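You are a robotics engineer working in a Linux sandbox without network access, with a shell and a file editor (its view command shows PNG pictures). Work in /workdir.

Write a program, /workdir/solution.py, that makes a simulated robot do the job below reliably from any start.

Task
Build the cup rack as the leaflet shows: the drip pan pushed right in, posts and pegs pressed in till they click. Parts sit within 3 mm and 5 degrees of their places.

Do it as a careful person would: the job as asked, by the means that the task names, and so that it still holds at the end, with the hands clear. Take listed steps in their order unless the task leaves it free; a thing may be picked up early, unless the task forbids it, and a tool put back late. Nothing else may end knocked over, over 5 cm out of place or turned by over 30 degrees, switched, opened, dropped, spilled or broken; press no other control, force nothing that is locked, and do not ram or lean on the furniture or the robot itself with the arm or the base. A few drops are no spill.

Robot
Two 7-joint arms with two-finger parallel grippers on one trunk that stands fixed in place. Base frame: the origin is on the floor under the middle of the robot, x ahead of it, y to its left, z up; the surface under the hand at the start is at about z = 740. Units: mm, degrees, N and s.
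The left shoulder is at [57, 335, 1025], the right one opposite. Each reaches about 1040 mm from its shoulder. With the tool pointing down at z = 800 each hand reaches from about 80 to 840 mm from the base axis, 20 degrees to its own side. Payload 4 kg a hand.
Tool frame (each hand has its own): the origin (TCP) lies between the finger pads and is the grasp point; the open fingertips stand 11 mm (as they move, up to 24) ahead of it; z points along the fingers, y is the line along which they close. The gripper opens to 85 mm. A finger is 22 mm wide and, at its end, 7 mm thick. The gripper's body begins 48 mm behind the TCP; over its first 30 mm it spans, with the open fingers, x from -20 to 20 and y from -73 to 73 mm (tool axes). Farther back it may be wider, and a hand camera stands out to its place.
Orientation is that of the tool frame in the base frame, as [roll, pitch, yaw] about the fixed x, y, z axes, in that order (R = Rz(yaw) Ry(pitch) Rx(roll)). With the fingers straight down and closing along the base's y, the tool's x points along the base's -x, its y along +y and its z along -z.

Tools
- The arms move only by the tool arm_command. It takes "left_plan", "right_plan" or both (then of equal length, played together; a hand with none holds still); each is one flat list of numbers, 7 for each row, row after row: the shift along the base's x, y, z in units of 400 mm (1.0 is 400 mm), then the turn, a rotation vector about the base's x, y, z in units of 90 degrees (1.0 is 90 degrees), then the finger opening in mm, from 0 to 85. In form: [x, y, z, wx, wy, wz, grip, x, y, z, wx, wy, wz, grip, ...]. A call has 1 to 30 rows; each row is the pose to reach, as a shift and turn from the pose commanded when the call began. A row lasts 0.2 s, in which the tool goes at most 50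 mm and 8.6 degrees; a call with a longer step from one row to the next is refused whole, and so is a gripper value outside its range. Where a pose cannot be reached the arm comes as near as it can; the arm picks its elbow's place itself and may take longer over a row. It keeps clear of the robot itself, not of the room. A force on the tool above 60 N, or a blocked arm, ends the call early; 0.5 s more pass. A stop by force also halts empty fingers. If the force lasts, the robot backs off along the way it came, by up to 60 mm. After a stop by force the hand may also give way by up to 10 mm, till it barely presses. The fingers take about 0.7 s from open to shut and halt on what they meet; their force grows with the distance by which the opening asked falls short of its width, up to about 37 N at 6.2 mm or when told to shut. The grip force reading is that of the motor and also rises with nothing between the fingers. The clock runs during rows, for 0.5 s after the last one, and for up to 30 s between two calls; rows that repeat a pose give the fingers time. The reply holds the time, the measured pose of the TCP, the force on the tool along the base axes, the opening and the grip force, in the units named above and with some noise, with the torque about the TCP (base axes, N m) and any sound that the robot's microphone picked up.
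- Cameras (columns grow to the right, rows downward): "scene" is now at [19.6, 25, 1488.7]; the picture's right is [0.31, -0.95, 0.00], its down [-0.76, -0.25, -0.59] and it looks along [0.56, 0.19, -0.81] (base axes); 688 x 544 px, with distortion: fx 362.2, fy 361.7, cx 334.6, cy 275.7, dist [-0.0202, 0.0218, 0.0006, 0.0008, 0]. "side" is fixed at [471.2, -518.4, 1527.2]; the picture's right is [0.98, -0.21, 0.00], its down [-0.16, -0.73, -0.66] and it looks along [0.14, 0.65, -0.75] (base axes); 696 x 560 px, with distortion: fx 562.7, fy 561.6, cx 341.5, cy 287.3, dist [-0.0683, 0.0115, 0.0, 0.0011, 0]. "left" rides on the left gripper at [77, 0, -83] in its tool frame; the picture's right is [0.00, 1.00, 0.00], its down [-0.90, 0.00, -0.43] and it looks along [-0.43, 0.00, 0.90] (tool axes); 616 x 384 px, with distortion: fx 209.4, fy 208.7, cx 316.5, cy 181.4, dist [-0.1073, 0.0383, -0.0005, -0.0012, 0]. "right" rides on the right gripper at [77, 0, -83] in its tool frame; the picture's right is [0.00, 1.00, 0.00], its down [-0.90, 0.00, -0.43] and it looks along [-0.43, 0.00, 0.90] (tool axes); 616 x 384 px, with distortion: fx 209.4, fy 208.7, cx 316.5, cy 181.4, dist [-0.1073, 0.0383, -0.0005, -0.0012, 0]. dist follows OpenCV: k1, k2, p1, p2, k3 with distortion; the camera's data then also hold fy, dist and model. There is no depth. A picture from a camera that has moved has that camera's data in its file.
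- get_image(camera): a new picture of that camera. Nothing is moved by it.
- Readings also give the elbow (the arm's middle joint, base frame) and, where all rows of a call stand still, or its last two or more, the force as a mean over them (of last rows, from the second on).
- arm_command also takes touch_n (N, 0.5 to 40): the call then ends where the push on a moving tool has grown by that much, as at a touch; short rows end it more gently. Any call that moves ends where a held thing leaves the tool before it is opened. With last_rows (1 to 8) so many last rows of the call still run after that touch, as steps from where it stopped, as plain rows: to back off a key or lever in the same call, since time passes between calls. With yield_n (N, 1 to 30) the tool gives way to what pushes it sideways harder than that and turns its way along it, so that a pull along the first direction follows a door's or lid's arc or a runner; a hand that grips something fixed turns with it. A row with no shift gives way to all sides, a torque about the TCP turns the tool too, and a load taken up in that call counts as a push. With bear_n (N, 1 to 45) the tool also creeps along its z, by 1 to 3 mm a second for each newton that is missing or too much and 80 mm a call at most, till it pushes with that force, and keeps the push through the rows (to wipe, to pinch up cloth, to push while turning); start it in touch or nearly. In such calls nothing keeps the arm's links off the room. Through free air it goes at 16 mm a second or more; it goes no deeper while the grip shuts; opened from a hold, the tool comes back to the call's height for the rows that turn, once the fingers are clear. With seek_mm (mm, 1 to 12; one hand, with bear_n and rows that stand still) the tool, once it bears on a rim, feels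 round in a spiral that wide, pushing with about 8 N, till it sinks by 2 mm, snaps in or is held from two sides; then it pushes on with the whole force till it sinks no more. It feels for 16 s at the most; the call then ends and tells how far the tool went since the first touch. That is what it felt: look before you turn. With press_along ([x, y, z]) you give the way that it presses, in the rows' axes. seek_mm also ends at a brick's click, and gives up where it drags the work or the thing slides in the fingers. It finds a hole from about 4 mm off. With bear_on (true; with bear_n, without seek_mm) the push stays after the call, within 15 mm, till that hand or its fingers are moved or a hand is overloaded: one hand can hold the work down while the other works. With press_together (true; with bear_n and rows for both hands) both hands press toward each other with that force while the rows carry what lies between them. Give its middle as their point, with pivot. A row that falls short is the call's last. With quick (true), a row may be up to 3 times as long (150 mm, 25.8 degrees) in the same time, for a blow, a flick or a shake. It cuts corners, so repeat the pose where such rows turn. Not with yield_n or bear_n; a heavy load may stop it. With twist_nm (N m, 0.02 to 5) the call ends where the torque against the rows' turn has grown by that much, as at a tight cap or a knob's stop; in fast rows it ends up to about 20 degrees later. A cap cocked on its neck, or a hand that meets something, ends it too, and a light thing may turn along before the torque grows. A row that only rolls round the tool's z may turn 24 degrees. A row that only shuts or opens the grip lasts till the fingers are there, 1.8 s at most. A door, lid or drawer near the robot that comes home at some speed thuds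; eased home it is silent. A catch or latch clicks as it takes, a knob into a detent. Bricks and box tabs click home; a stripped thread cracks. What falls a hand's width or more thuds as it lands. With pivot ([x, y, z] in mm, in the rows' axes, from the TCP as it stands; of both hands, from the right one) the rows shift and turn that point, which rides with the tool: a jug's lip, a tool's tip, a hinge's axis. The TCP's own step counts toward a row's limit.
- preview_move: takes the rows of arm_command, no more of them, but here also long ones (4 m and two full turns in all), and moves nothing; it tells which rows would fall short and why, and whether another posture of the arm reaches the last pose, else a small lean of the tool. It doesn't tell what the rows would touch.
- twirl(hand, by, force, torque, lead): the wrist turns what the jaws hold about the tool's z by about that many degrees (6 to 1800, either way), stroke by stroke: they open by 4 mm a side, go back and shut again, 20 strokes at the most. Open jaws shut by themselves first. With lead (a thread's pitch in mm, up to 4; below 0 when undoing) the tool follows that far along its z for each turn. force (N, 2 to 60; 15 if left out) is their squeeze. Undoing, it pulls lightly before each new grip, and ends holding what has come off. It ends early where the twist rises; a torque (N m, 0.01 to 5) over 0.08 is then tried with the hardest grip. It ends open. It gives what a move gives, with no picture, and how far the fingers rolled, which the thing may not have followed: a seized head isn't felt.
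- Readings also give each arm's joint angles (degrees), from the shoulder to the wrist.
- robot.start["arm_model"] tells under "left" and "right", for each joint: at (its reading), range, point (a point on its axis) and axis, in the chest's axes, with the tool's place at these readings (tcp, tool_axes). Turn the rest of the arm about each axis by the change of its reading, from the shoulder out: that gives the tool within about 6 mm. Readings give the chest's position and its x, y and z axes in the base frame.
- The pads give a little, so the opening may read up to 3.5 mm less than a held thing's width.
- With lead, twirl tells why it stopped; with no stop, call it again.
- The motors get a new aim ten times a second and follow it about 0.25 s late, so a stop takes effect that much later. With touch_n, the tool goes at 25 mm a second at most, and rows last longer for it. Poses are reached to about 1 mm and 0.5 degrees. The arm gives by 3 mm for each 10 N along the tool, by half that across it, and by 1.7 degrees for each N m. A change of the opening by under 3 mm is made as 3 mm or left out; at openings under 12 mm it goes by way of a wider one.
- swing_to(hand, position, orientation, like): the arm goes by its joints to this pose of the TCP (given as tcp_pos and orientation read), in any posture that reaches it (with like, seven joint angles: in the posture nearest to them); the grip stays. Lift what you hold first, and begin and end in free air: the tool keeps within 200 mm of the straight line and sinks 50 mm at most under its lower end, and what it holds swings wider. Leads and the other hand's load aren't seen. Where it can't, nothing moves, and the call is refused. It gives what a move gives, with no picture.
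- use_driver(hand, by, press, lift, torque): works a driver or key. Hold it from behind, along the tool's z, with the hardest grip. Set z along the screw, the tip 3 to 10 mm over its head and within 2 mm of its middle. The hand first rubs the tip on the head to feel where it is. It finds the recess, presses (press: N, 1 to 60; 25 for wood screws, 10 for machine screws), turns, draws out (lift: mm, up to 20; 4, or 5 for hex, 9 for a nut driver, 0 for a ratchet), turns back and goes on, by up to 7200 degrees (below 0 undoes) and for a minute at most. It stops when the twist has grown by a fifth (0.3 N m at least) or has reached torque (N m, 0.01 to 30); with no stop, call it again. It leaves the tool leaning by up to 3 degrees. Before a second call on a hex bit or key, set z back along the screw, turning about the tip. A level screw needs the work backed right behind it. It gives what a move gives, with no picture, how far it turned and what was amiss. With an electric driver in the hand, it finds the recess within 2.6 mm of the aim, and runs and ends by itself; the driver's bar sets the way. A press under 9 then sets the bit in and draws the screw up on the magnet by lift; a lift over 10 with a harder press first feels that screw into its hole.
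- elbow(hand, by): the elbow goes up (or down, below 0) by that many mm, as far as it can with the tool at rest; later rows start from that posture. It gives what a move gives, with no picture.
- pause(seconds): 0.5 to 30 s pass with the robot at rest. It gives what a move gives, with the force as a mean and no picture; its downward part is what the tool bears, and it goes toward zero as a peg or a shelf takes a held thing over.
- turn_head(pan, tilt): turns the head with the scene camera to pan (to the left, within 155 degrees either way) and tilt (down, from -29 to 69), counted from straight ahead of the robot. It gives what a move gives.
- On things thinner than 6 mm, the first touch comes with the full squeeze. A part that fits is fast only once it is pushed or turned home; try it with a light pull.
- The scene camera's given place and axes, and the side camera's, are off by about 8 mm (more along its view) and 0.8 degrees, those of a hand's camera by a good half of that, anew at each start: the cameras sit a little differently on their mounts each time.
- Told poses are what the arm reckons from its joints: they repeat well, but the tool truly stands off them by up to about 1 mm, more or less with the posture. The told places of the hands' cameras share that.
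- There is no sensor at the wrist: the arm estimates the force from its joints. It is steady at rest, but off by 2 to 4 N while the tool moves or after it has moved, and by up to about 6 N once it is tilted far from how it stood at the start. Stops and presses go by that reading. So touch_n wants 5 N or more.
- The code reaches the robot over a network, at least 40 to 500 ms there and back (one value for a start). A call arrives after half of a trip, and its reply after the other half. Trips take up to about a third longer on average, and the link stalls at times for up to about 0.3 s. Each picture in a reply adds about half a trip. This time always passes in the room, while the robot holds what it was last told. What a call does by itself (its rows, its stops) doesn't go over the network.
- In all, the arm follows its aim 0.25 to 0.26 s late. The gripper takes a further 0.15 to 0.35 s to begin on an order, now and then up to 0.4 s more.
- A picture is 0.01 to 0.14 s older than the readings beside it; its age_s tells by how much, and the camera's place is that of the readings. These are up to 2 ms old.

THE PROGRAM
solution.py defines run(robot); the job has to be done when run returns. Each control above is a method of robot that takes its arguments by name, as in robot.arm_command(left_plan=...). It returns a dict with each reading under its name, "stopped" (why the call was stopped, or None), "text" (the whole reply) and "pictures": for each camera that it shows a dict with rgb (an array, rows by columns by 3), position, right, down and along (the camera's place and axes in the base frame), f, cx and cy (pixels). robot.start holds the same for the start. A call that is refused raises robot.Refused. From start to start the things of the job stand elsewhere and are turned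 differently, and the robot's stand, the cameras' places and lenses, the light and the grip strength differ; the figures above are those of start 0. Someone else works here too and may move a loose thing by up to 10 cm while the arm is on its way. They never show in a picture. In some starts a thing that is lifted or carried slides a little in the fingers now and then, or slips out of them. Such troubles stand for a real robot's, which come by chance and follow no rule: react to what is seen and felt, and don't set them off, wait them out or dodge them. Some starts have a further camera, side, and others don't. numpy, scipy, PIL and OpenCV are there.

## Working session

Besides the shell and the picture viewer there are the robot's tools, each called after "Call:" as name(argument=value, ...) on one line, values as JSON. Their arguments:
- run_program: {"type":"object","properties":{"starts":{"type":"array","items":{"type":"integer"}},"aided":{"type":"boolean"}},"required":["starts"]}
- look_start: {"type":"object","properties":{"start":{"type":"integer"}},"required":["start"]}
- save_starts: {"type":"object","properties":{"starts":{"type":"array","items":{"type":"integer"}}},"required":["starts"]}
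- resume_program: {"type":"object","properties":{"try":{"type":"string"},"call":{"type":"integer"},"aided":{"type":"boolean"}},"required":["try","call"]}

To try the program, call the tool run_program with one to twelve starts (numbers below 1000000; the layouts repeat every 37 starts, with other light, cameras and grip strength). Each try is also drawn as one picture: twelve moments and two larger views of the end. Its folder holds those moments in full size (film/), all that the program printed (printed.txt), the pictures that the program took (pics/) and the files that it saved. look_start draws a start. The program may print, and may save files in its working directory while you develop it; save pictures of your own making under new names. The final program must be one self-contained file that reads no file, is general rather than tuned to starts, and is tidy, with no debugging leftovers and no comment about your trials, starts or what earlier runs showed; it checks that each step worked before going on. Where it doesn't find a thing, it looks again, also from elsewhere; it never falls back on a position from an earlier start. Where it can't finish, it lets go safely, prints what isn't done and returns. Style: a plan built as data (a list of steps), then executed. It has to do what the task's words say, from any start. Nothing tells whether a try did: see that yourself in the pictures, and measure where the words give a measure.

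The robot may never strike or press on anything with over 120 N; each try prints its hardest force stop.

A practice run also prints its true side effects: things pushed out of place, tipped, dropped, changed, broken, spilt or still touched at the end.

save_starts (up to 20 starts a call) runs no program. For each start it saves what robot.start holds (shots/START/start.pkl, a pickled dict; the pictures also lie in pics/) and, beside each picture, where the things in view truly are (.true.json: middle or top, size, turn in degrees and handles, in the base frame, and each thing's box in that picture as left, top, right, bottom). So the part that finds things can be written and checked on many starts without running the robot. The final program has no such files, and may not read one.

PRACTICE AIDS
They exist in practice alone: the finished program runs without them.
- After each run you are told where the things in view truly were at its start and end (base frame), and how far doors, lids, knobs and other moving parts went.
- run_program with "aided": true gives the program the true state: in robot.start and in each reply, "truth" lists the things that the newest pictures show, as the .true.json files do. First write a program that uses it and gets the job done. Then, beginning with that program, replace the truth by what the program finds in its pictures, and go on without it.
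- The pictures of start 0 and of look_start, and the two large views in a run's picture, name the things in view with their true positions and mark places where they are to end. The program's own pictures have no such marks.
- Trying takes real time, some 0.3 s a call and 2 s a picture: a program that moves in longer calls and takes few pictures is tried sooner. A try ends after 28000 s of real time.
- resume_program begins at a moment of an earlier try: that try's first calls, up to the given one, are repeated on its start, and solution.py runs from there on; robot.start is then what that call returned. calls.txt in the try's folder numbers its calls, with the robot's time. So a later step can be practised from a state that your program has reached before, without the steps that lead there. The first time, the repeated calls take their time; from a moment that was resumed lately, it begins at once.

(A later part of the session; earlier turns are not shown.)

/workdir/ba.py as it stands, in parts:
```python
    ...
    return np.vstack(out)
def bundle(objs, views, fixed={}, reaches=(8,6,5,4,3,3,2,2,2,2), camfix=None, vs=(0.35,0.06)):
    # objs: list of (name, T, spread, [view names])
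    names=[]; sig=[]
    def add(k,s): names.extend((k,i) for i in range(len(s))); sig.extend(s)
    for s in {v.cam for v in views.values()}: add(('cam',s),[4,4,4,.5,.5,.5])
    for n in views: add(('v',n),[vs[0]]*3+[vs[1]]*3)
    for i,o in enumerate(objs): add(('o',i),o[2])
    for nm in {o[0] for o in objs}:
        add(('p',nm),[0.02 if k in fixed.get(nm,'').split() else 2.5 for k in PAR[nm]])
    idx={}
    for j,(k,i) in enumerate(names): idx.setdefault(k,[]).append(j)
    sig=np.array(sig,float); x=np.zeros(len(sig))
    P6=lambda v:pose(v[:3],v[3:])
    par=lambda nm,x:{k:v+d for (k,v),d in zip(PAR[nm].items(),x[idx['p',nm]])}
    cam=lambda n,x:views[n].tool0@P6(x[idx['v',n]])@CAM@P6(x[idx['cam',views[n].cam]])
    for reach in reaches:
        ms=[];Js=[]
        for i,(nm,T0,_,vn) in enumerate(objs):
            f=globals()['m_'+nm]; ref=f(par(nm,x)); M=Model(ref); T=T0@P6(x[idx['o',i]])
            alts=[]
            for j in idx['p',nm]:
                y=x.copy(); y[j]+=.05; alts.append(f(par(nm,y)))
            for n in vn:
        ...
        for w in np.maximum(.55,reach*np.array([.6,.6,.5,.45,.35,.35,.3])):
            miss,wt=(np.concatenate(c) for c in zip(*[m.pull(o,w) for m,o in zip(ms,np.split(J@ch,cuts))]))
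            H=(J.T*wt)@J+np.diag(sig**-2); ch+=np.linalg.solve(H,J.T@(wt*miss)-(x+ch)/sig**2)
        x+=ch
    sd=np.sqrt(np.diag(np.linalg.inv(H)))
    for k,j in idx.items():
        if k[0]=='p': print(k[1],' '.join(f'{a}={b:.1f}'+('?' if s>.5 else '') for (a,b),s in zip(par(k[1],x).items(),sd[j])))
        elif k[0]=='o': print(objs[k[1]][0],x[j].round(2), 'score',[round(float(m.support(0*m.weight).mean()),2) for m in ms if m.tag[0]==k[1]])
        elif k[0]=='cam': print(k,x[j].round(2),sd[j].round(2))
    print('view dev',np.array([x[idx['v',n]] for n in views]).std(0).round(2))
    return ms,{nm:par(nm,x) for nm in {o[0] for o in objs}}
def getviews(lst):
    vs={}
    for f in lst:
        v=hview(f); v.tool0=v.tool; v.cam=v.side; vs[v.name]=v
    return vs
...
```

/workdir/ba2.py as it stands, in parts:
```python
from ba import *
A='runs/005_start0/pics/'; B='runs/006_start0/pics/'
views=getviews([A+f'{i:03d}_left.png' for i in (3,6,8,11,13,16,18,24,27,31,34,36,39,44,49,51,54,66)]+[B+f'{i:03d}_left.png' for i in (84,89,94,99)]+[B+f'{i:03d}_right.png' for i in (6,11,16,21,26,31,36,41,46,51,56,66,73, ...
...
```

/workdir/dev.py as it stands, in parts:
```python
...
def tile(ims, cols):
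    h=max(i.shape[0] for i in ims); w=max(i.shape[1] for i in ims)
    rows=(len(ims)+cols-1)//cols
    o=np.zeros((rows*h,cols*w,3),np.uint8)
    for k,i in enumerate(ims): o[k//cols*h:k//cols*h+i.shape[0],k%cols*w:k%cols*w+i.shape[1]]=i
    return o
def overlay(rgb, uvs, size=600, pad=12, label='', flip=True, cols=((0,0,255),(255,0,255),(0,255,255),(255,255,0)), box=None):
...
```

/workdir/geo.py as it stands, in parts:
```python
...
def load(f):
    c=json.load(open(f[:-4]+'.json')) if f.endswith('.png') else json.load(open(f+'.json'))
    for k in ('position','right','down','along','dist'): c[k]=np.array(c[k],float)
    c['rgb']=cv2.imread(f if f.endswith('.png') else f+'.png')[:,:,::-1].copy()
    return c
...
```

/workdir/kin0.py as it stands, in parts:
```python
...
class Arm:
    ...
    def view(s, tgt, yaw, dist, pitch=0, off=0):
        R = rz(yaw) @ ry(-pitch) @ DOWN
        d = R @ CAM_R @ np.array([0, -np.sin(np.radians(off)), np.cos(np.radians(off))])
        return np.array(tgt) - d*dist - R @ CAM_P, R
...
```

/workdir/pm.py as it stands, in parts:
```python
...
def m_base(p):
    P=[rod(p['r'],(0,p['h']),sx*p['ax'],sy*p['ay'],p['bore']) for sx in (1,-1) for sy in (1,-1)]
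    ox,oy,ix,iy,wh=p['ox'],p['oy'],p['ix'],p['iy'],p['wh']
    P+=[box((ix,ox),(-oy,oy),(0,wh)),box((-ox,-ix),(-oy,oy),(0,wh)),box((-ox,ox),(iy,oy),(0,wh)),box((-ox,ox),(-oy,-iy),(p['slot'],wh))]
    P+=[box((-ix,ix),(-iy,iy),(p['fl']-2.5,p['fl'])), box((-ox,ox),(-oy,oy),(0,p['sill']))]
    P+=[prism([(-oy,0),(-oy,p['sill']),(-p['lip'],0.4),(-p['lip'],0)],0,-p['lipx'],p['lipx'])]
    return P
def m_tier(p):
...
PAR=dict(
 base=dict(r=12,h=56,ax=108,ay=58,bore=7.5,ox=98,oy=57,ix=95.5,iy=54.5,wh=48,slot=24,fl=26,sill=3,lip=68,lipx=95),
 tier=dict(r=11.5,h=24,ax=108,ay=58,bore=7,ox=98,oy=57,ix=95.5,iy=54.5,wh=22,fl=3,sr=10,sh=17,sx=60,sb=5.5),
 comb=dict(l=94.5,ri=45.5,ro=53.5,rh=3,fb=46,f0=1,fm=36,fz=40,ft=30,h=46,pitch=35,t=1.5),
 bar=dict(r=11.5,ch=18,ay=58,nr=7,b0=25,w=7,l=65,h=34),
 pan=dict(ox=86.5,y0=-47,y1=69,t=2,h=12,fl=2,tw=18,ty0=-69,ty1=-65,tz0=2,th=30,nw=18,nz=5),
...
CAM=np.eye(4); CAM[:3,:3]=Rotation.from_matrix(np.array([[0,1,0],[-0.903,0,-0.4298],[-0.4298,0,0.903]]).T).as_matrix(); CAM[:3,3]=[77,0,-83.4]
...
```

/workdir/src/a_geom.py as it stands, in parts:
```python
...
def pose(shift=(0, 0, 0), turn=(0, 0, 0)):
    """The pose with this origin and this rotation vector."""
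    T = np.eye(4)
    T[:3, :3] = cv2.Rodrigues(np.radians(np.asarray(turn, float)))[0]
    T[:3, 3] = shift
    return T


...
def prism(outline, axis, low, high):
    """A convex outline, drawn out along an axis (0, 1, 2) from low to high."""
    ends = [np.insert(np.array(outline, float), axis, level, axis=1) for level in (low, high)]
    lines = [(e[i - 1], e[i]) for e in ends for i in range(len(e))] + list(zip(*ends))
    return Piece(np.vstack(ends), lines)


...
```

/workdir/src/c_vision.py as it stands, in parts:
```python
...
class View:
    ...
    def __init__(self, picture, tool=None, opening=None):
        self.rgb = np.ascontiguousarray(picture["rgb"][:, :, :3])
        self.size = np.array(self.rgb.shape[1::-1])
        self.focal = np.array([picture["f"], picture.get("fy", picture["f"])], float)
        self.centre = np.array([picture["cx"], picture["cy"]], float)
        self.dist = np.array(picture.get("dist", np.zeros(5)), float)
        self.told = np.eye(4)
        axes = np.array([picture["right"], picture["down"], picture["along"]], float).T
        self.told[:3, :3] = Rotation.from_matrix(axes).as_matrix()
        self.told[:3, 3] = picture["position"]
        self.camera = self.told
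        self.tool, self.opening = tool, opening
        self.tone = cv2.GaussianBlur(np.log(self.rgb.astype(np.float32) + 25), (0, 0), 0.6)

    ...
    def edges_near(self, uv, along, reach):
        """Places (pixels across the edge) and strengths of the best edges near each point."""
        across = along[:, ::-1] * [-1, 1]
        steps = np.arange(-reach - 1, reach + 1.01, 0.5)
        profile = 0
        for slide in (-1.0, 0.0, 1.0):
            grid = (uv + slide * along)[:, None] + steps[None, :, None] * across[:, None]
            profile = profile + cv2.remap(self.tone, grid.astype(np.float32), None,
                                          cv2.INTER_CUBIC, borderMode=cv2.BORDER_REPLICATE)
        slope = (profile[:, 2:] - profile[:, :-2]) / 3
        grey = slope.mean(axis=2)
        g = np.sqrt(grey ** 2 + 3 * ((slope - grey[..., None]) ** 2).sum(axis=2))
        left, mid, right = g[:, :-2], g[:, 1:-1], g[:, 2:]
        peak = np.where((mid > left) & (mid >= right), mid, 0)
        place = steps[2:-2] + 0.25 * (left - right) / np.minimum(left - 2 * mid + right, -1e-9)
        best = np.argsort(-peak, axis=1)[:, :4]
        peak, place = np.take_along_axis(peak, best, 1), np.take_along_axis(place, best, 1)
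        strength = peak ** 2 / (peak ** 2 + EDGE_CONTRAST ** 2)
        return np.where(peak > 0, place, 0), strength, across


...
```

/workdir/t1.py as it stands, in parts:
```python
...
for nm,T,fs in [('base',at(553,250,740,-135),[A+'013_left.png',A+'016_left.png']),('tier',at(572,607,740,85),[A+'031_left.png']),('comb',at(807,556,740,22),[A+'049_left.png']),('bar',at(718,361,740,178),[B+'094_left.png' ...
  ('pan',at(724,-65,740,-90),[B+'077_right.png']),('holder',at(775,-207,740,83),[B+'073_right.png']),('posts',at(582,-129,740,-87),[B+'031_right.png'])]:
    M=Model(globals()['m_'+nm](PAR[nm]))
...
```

View /workdir/v/a.png

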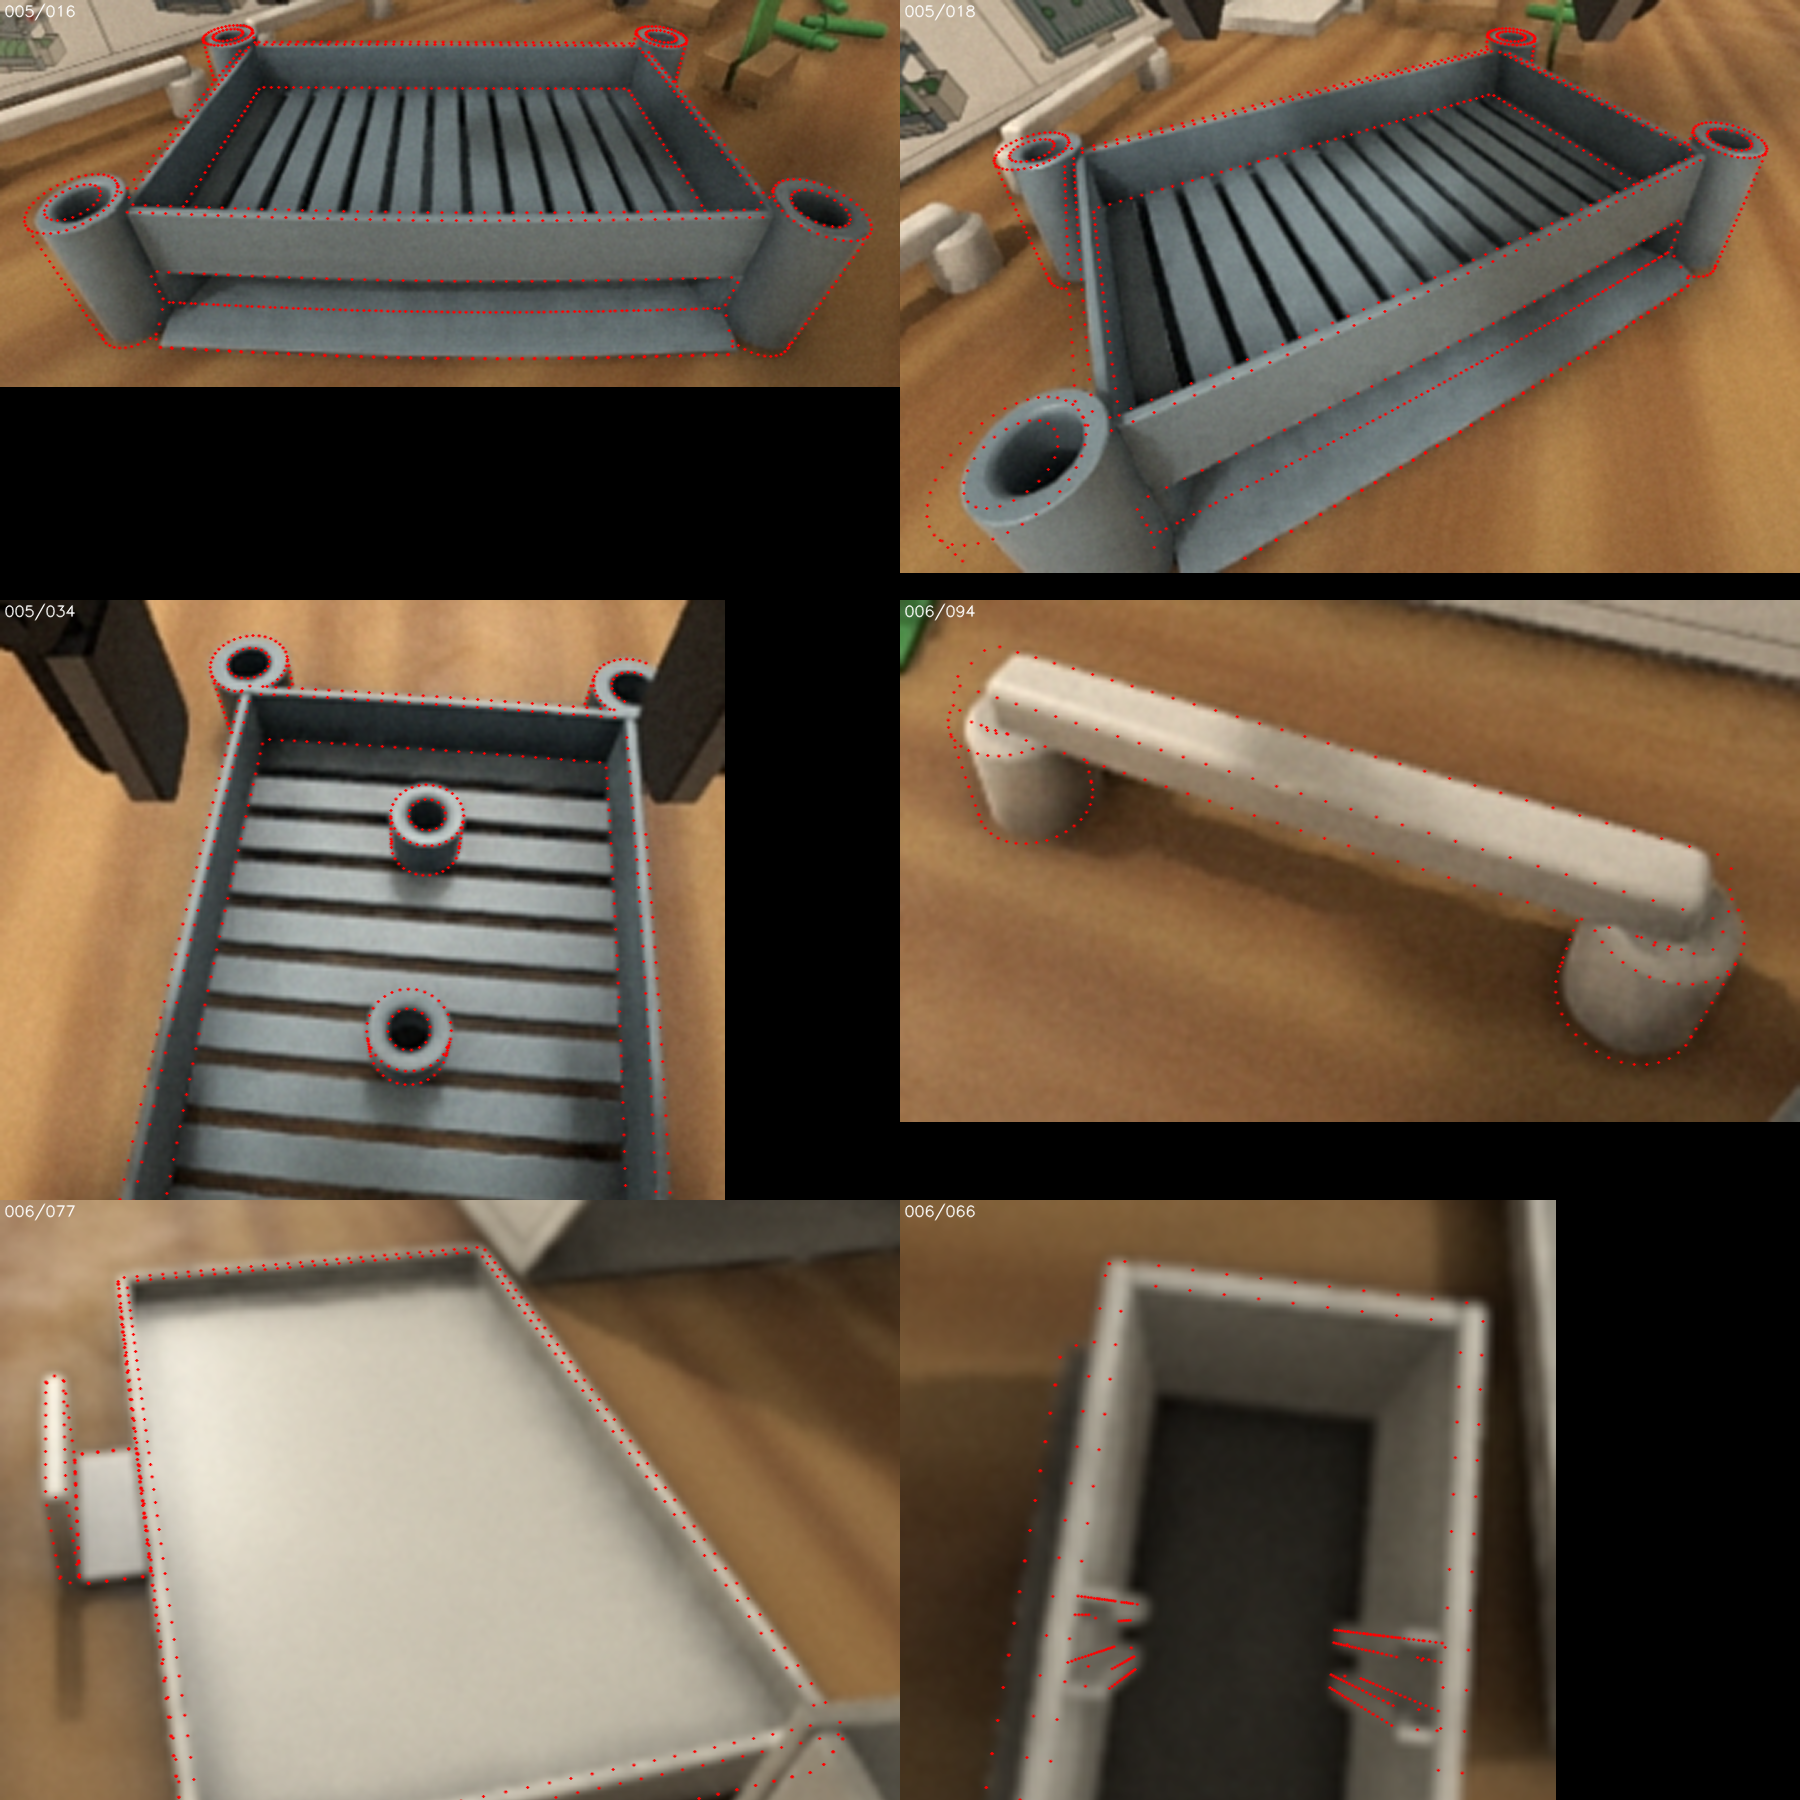

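```bash
cd /workdir; python3 - <<'E'
import re
s=open('src/c_vision.py').read()
s=s.replace("self.tone = cv2.GaussianBlur(np.log(self.rgb.astype(np.float32) + 25), (0, 0), 0.6)","self.tone = cv2.GaussianBlur(self.rgb.astype(np.float32), (0, 0), 0.5)")
s=s.replace("""        peak = np.where((mid > left) & (mid >= right), mid, 0)
""","""        level = profile[:, 2:-2].mean(axis=2) / 3 + 25
        peak = np.where((mid > left) & (mid >= right), mid / level, 0)
""")
open('src/c_vision.py','w').write(s)
from dev import *
r=[]
for s in range(40):
    o=[]
    for c in ('left','right'):
        im=cv2.imread(f'shots/{s}/pics/000_{c}.png',0).astype(np.float32)
        g1=np.hypot(*np.gradient(cv2.GaussianBlur(im,(0,0),0.5))); g2=np.hypot(*np.gradient(cv2.GaussianBlur(im,(0,0),2)))
        m=g2>np.percentile(g2,97)
        o.append((round(float(np.percentile(g1[m],90)/np.percentile(g2[m],90)),2), round(float((im-cv2.GaussianBlur(im,(0,0),1.5))[g2<0.5].std()),1), int(np.median(im[:150]))))
    print(s,o,end=' | ' if s%2==0 else '\n')
A='runs/005_start0/pics/'; B='runs/006_start0/pics/'
def crop(f,x0,y0,x1,y1,w=640,gain=1.3):
    im=cv2.imread(f)[::-1,::-1][y0:y1,x0:x1]; return cv2.convertScaleAbs(cv2.resize(im,None,fx=w/(x1-x0),fy=w/(x1-x0),interpolation=cv2.INTER_LANCZOS4),alpha=gain)
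cv2.imwrite('v/a.png',tile([crop(A+'018_left.png',120,280,270,384,gain=1.7),crop(A+'018_left.png',360,180,480,270,gain=1.7),crop(A+'044_left.png',420,260,530,350,gain=1.7),crop(B+'077_right.png',400,280,560,384),crop(B+'073_right.png',225,180,375,300),crop(B+'041_right.png',240,180,380,305)],3))
E
```

```text
0 [(2.47, 2.3, 119), (1.89, 1.7, 110)] | 1 [(2.23, 1.6, 133), (2.3, 2.3, 124)]
2 [(2.29, 2.2, 133), (2.05, 1.7, 113)] | 3 [(2.22, 2.0, 140), (1.94, 1.8, 134)]
4 [(2.45, 1.8, 127), (2.41, 2.0, 96)] | 5 [(1.73, 1.8, 125), (2.92, 2.3, 111)]
6 [(2.26, 2.0, 130), (1.87, 1.3, 105)] | 7 [(2.42, 2.0, 130), (2.44, 2.4, 118)]
8 [(2.07, 1.6, 133), (1.75, 2.5, 121)] | 9 [(2.39, 2.3, 127), (2.21, 2.7, 103)]
10 [(2.25, 1.6, 134), (2.19, 2.6, 124)] | 11 [(2.76, 2.3, 138), (1.85, 2.4, 96)]
12 [(2.26, 1.6, 132), (2.35, 2.4, 103)] | 13 [(1.87, 1.4, 129), (1.98, 1.8, 120)]
14 [(2.57, 2.1, 134), (2.46, 2.1, 111)] | 15 [(2.14, 1.5, 152), (2.09, 2.5, 114)]
16 [(2.38, 1.6, 126), (2.21, 1.9, 94)] | 17 [(2.32, 2.4, 143), (2.56, 2.0, 96)]
18 [(2.24, 1.7, 136), (2.26, 2.1, 113)] | 19 [(1.87, 1.3, 121), (2.06, 2.0, 117)]
20 [(2.15, 2.1, 121), (2.56, 2.2, 111)] | 21 [(2.54, 1.8, 124), (2.4, 2.3, 110)]
22 [(2.13, 2.1, 161), (1.73, 2.1, 121)] | 23 [(2.3, 2.8, 123), (2.32, 1.4, 112)]
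24 [(2.24, 2.0, 145), (2.19, 1.6, 122)] | 25 [(2.11, 2.1, 103), (2.3, 1.7, 104)]
26 [(2.29, 2.6, 130), (1.86, 2.1, 112)] | 27 [(2.02, 1.4, 129), (2.14, 1.8, 113)]
28 [(2.5, 1.8, 94), (2.04, 2.5, 115)] | 29 [(1.73, 1.7, 102), (2.43, 1.9, 100)]
30 [(2.32, 1.6, 115), (2.66, 1.8, 88)] | 31 [(2.67, 2.3, 157), (2.11, 1.3, 115)]
32 [(2.53, 2.4, 138), (2.39, 2.6, 107)] | 33 [(2.41, 1.7, 125), (2.04, 1.9, 104)]
34 [(2.56, 2.0, 134), (2.41, 2.1, 100)] | 35 [(1.81, 1.4, 131), (2.88, 2.7, 100)]
36 [(1.97, 1.7, 114), (2.35, 1.3, 99)] | 37 [(2.49, 2.5, 121), (1.96, 2.0, 110)]
38 [(1.91, 1.4, 121), (1.91, 1.8, 130)] | 39 [(2.06, 1.8, 124), (2.36, 1.9, 95)]
```

View /workdir/v/a.png

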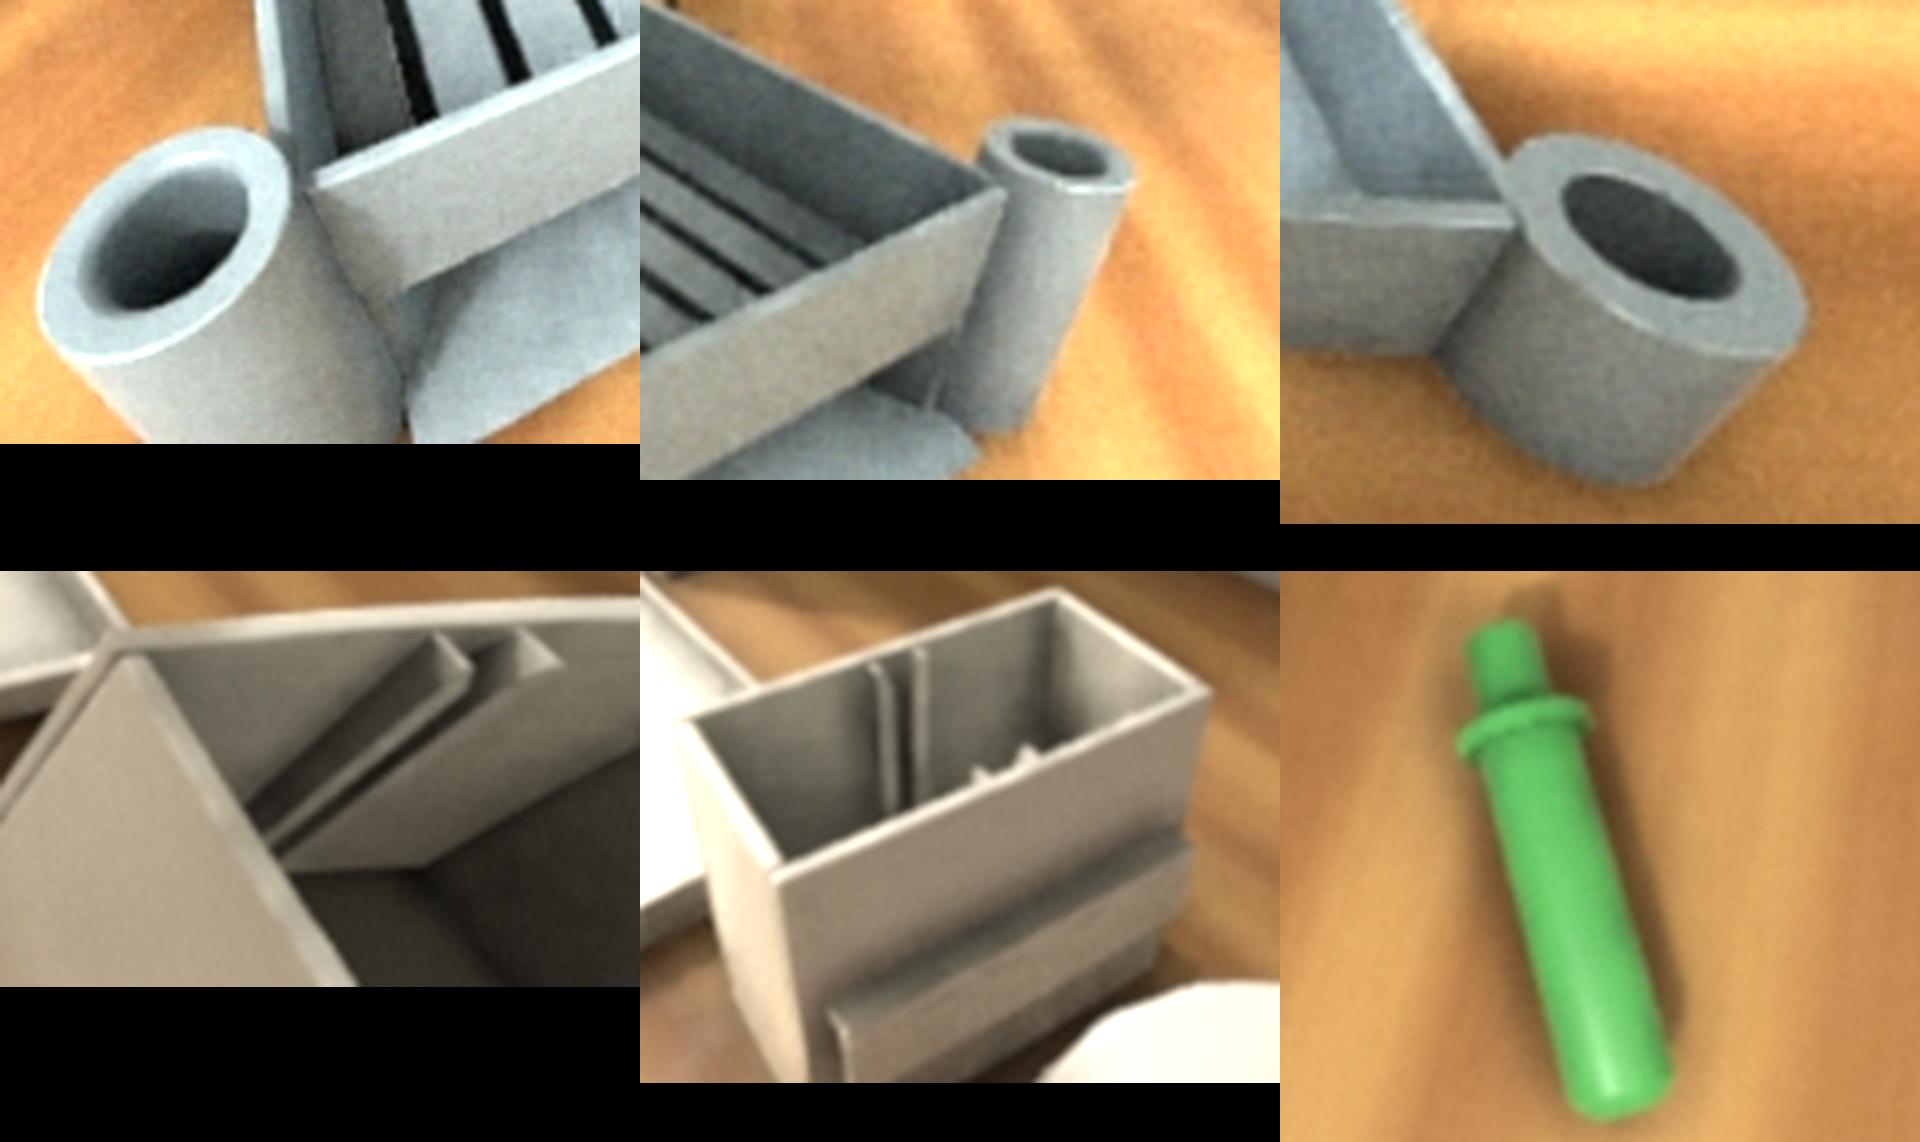

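```bash
cd /workdir; python3 - <<'E'
s=open('pm.py').read()
s=s.replace("""    P+=[box((-ix,ix),(-iy,iy),(p['fl']-2.5,p['fl'])), box((-ox,ox),(-oy,oy),(0,p['sill']))]
    P+=[prism([(-oy,0),(-oy,p['sill']),(-p['lip'],0.4),(-p['lip'],0)],0,-p['lipx'],p['lipx'])]
""","""    P+=[box((-ix,ix),(-iy,iy),(p['slot'],p['fl'])), box((-p['lipx'],p['lipx']),(-p['lip'],oy),(0,p['sill']))]
""")
open('pm.py','w').write(s)
s=open('ba.py').read()
s=s.replace("@CAM@P6(x[idx['cam',views[n].cam]])","@CAM@P6(x[idx['cam',views[n].cam]]+np.array(C0.get(views[n].cam,[0]*6)))").replace("def bundle(","C0={}\ndef bundle(").replace("print(k,x[j].round(2),","print(k,(x[j]+np.array(C0.get(k[1],[0]*6))).round(2),")
open('ba.py','w').write(s)
E
cat > ba2.py <<'E'
from ba import *
A='runs/005_start0/pics/'; B='runs/006_start0/pics/'
views=getviews([A+f'{i:03d}_left.png' for i in (3,6,8,11,13,16,18,24,27,31,34,36,39,44,49,51,54,66)]+[B+f'{i:03d}_left.png' for i in (84,89,94,99)]+[B+f'{i:03d}_right.png' for i in (6,11,16,21,26,31,36,41,46,51,56,66,73,77)])
C0.update({'left':[2.67,1.71,-4.77,.4,.36,-.09],'right':[1.98,1.26,-3.41,-.28,-.45,-.48]})
a=lambda *k:[f'005/{i:03d}' for i in k]; b=lambda *k:[f'006/{i:03d}' for i in k]
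S=[.4,.4,.7,.02,.02,.4]
PAR['base'].update(ox=98.5,ix=95.5,oy=57.5,iy=55,wh=50,slot=23.7,fl=25,sill=2,lip=70,h=53.6)
PAR['tier'].update(ax=108,ay=58,ox=97.5,ix=95,oy=57.5,iy=55,wh=23,fl=2,sh=18.7,h=22)
PAR['comb'].update(pitch=34,t=2,ri=45,fb=44,fm=33.5,fz=37,ft=27,h=43,rh=2,f0=0)
PAR['bar'].update(ch=21,b0=22,w=6,l=63.5,nr=6,h=31)
PAR['pan'].update(ox=86.5,y0=-49,t=2.,h=13,ty0=-69,ty1=-65,tw=20,nw=20)
PAR['holder'].update(x0=-19.5,t=2.,hz0=28,hz1=46)
PAR['peg'].update(z1=13,z2=16,r2=6.5)
objs=[('base',at(553,250,740,-135),S,a(3,6,8,11,13,16,18,24,27)),('tier',at(572,607,740,85),S,a(31,34,36,39,44)),('comb',at(807,556,740,22),S,a(49,51,54)+b(94)),
  ('bar',at(718,361,740,178),S,b(84,89,94)),('pan',at(724,-65,740,-90),S,b(6,21,66,73,77,99)),('holder',at(775,-207,740,83),S,b(6,21,66,73,77,99)),
  ('posts',at(582,-129,740,-87),S,b(6,11,16,21,26,31)),('div',at(488,34,740,-97),S,b(46,51,56)),
  ('peg',at(473,-195,748,-166)@pose(turn=(0,-93,0))@at(0,0,-32),[1,1,1,1,1,.01],b(21,36,41,46))]
fixed=dict(pan='t fl ty0 ty1',holder='t g0 g1',base='sill')
ms,par=bundle(objs,views,fixed,reaches=(2.5,2,2,2,2,2,2,2),vs=(.4,.05))
pickle.dump({n:v.camera for n,v in views.items()},open('cams0.pkl','wb'))
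pick={'005/018':0,'005/013':0,'005/034':1,'006/094':3,'006/041':8,'005/051':2}
cv2.imwrite('v/a.png',tile([overlay(m.view.rgb,[m.uv],800,label=m.tag[1])[:520] for m in ms if pick.get(m.tag[1])==m.tag[0]],2))
E
python3 ba2.py | tail -22; python3 -c "
import json
for t in json.load(open('shots/0/pics/000_scene.true.json'))['things']:
    if 'peg' in t['name']: print(t)"
```

```text
('cam', 'left') [ 2.77  2.21 -5.35  0.38  0.32 -0.08] [0.14 0.19 0.38 0.02 0.04 0.04]
('cam', 'right') [ 1.83  1.77 -4.2  -0.31 -0.36 -0.44] [0.16 0.21 0.26 0.03 0.04 0.04]
base [ 0.21 -0.21  0.92  0.04 -0.04 -0.43] score [0.85, 0.88, 0.87, 0.87, 0.87, 0.81, 0.81, 0.84, 0.82]
tier [-0.18  0.12  0.14 -0.01  0.02  0.05] score [0.88, 0.86, 0.88, 0.87, 0.82]
comb [-0.28 -0.15  2.04  0.    0.01 -0.05] score [0.9, 0.87, 0.88, 0.87]
bar [ 0.64  0.11 -0.28  0.    0.   -0.24] score [0.82, 0.81, 0.78]
pan [ 0.1   0.2   0.33 -0.   -0.01 -0.05] score [0.65, 0.61, 0.76, 0.65, 0.73, 0.8]
holder [-0.04  0.3   0.5   0.01 -0.    0.23] score [0.66, 0.73, 0.55, 0.73, 0.68, 0.8]
posts [ 0.39 -0.54  0.78  0.    0.01  0.09] score [0.67, 0.71, 0.67, 0.71, 0.65, 0.64]
div [ 0.23  0.32 -0.31 -0.    0.    0.07] score [0.72, 0.65, 0.8]
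peg [-0.43  0.27  0.78 -1.84 -0.02 -0.  ] score [0.11, 0.16, 0.1, 0.17]
posts r1=9.5 z2=108.4 r2=6.0 h=146.0 y=22.0 hr=5.3 hx=60.0 hy=-24.0
base r=11.9 h=54.0 ax=107.9 ay=57.9 bore=7.5 ox=98.6 oy=57.8 ix=95.9 iy=55.1 wh=50.1 slot=23.2 fl=24.7 sill=2.0 lip=70.0 lipx=95.7
div w=19.1 h=94.5
peg r0=4.7 z1=12.0 r1=7.8 z2=15.7 r2=7.1 h=63.9
pan ox=86.1 y0=-49.4 y1=67.8 t=2.1 h=13.3 fl=2.0 tw=19.3 ty0=-69.0 ty1=-65.0 tz0=0.5 th=30.4 nw=19.8 nz=3.7
bar r=11.5 ch=21.5 ay=57.9 nr=5.1 b0=22.4 w=5.8 l=63.8 h=31.6
tier r=11.8 h=23.4 ax=107.7 ay=57.7 bore=6.7 ox=98.4 oy=57.6 ix=95.6 iy=54.9 wh=23.3 fl=2.0 sr=9.8 sh=19.1 sx=59.8 sb=5.3
comb l=94.5 ri=44.3 ro=53.4 rh=0.1 fb=43.9 f0=-3.2 fm=33.7 fz=35.7 ft=27.2 h=42.4 pitch=34.0 t=1.9
holder x0=-19.4 x1=25.9 y=43.0 t=2.1 h=79.8 hx=-27.3 hy=37.5 hz0=30.0 hz1=50.4 g0=2.5 g1=4.5 gd=3.3 gz=76.0?
view dev [0.31 0.28 0.21 0.03 0.03 0.02]
{'name': 'cup peg', 'centre': [479.0, -68.0, 748.0], 'size': [18.0, 18.0, 64.0], 'yaw': 54.0, 'tilt': 93, 'foot_top_z': [736.0, 760.0], 'box': [427, 311, 444, 331]}
{'name': 'cup peg', 'centre': [451.0, -114.0, 748.0], 'size': [18.0, 18.0, 64.0], 'yaw': 139.0, 'tilt': 93, 'foot_top_z': [736.0, 760.0], 'box': [445, 324, 462, 350]}
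{'name': 'cup peg', 'centre': [473.0, -195.0, 748.0], 'size': [18.0, 18.0, 64.0], 'yaw': -166.0, 'tilt': 93, 'foot_top_z': [736.0, 760.0], 'box': [476, 334, 505, 345]}
```

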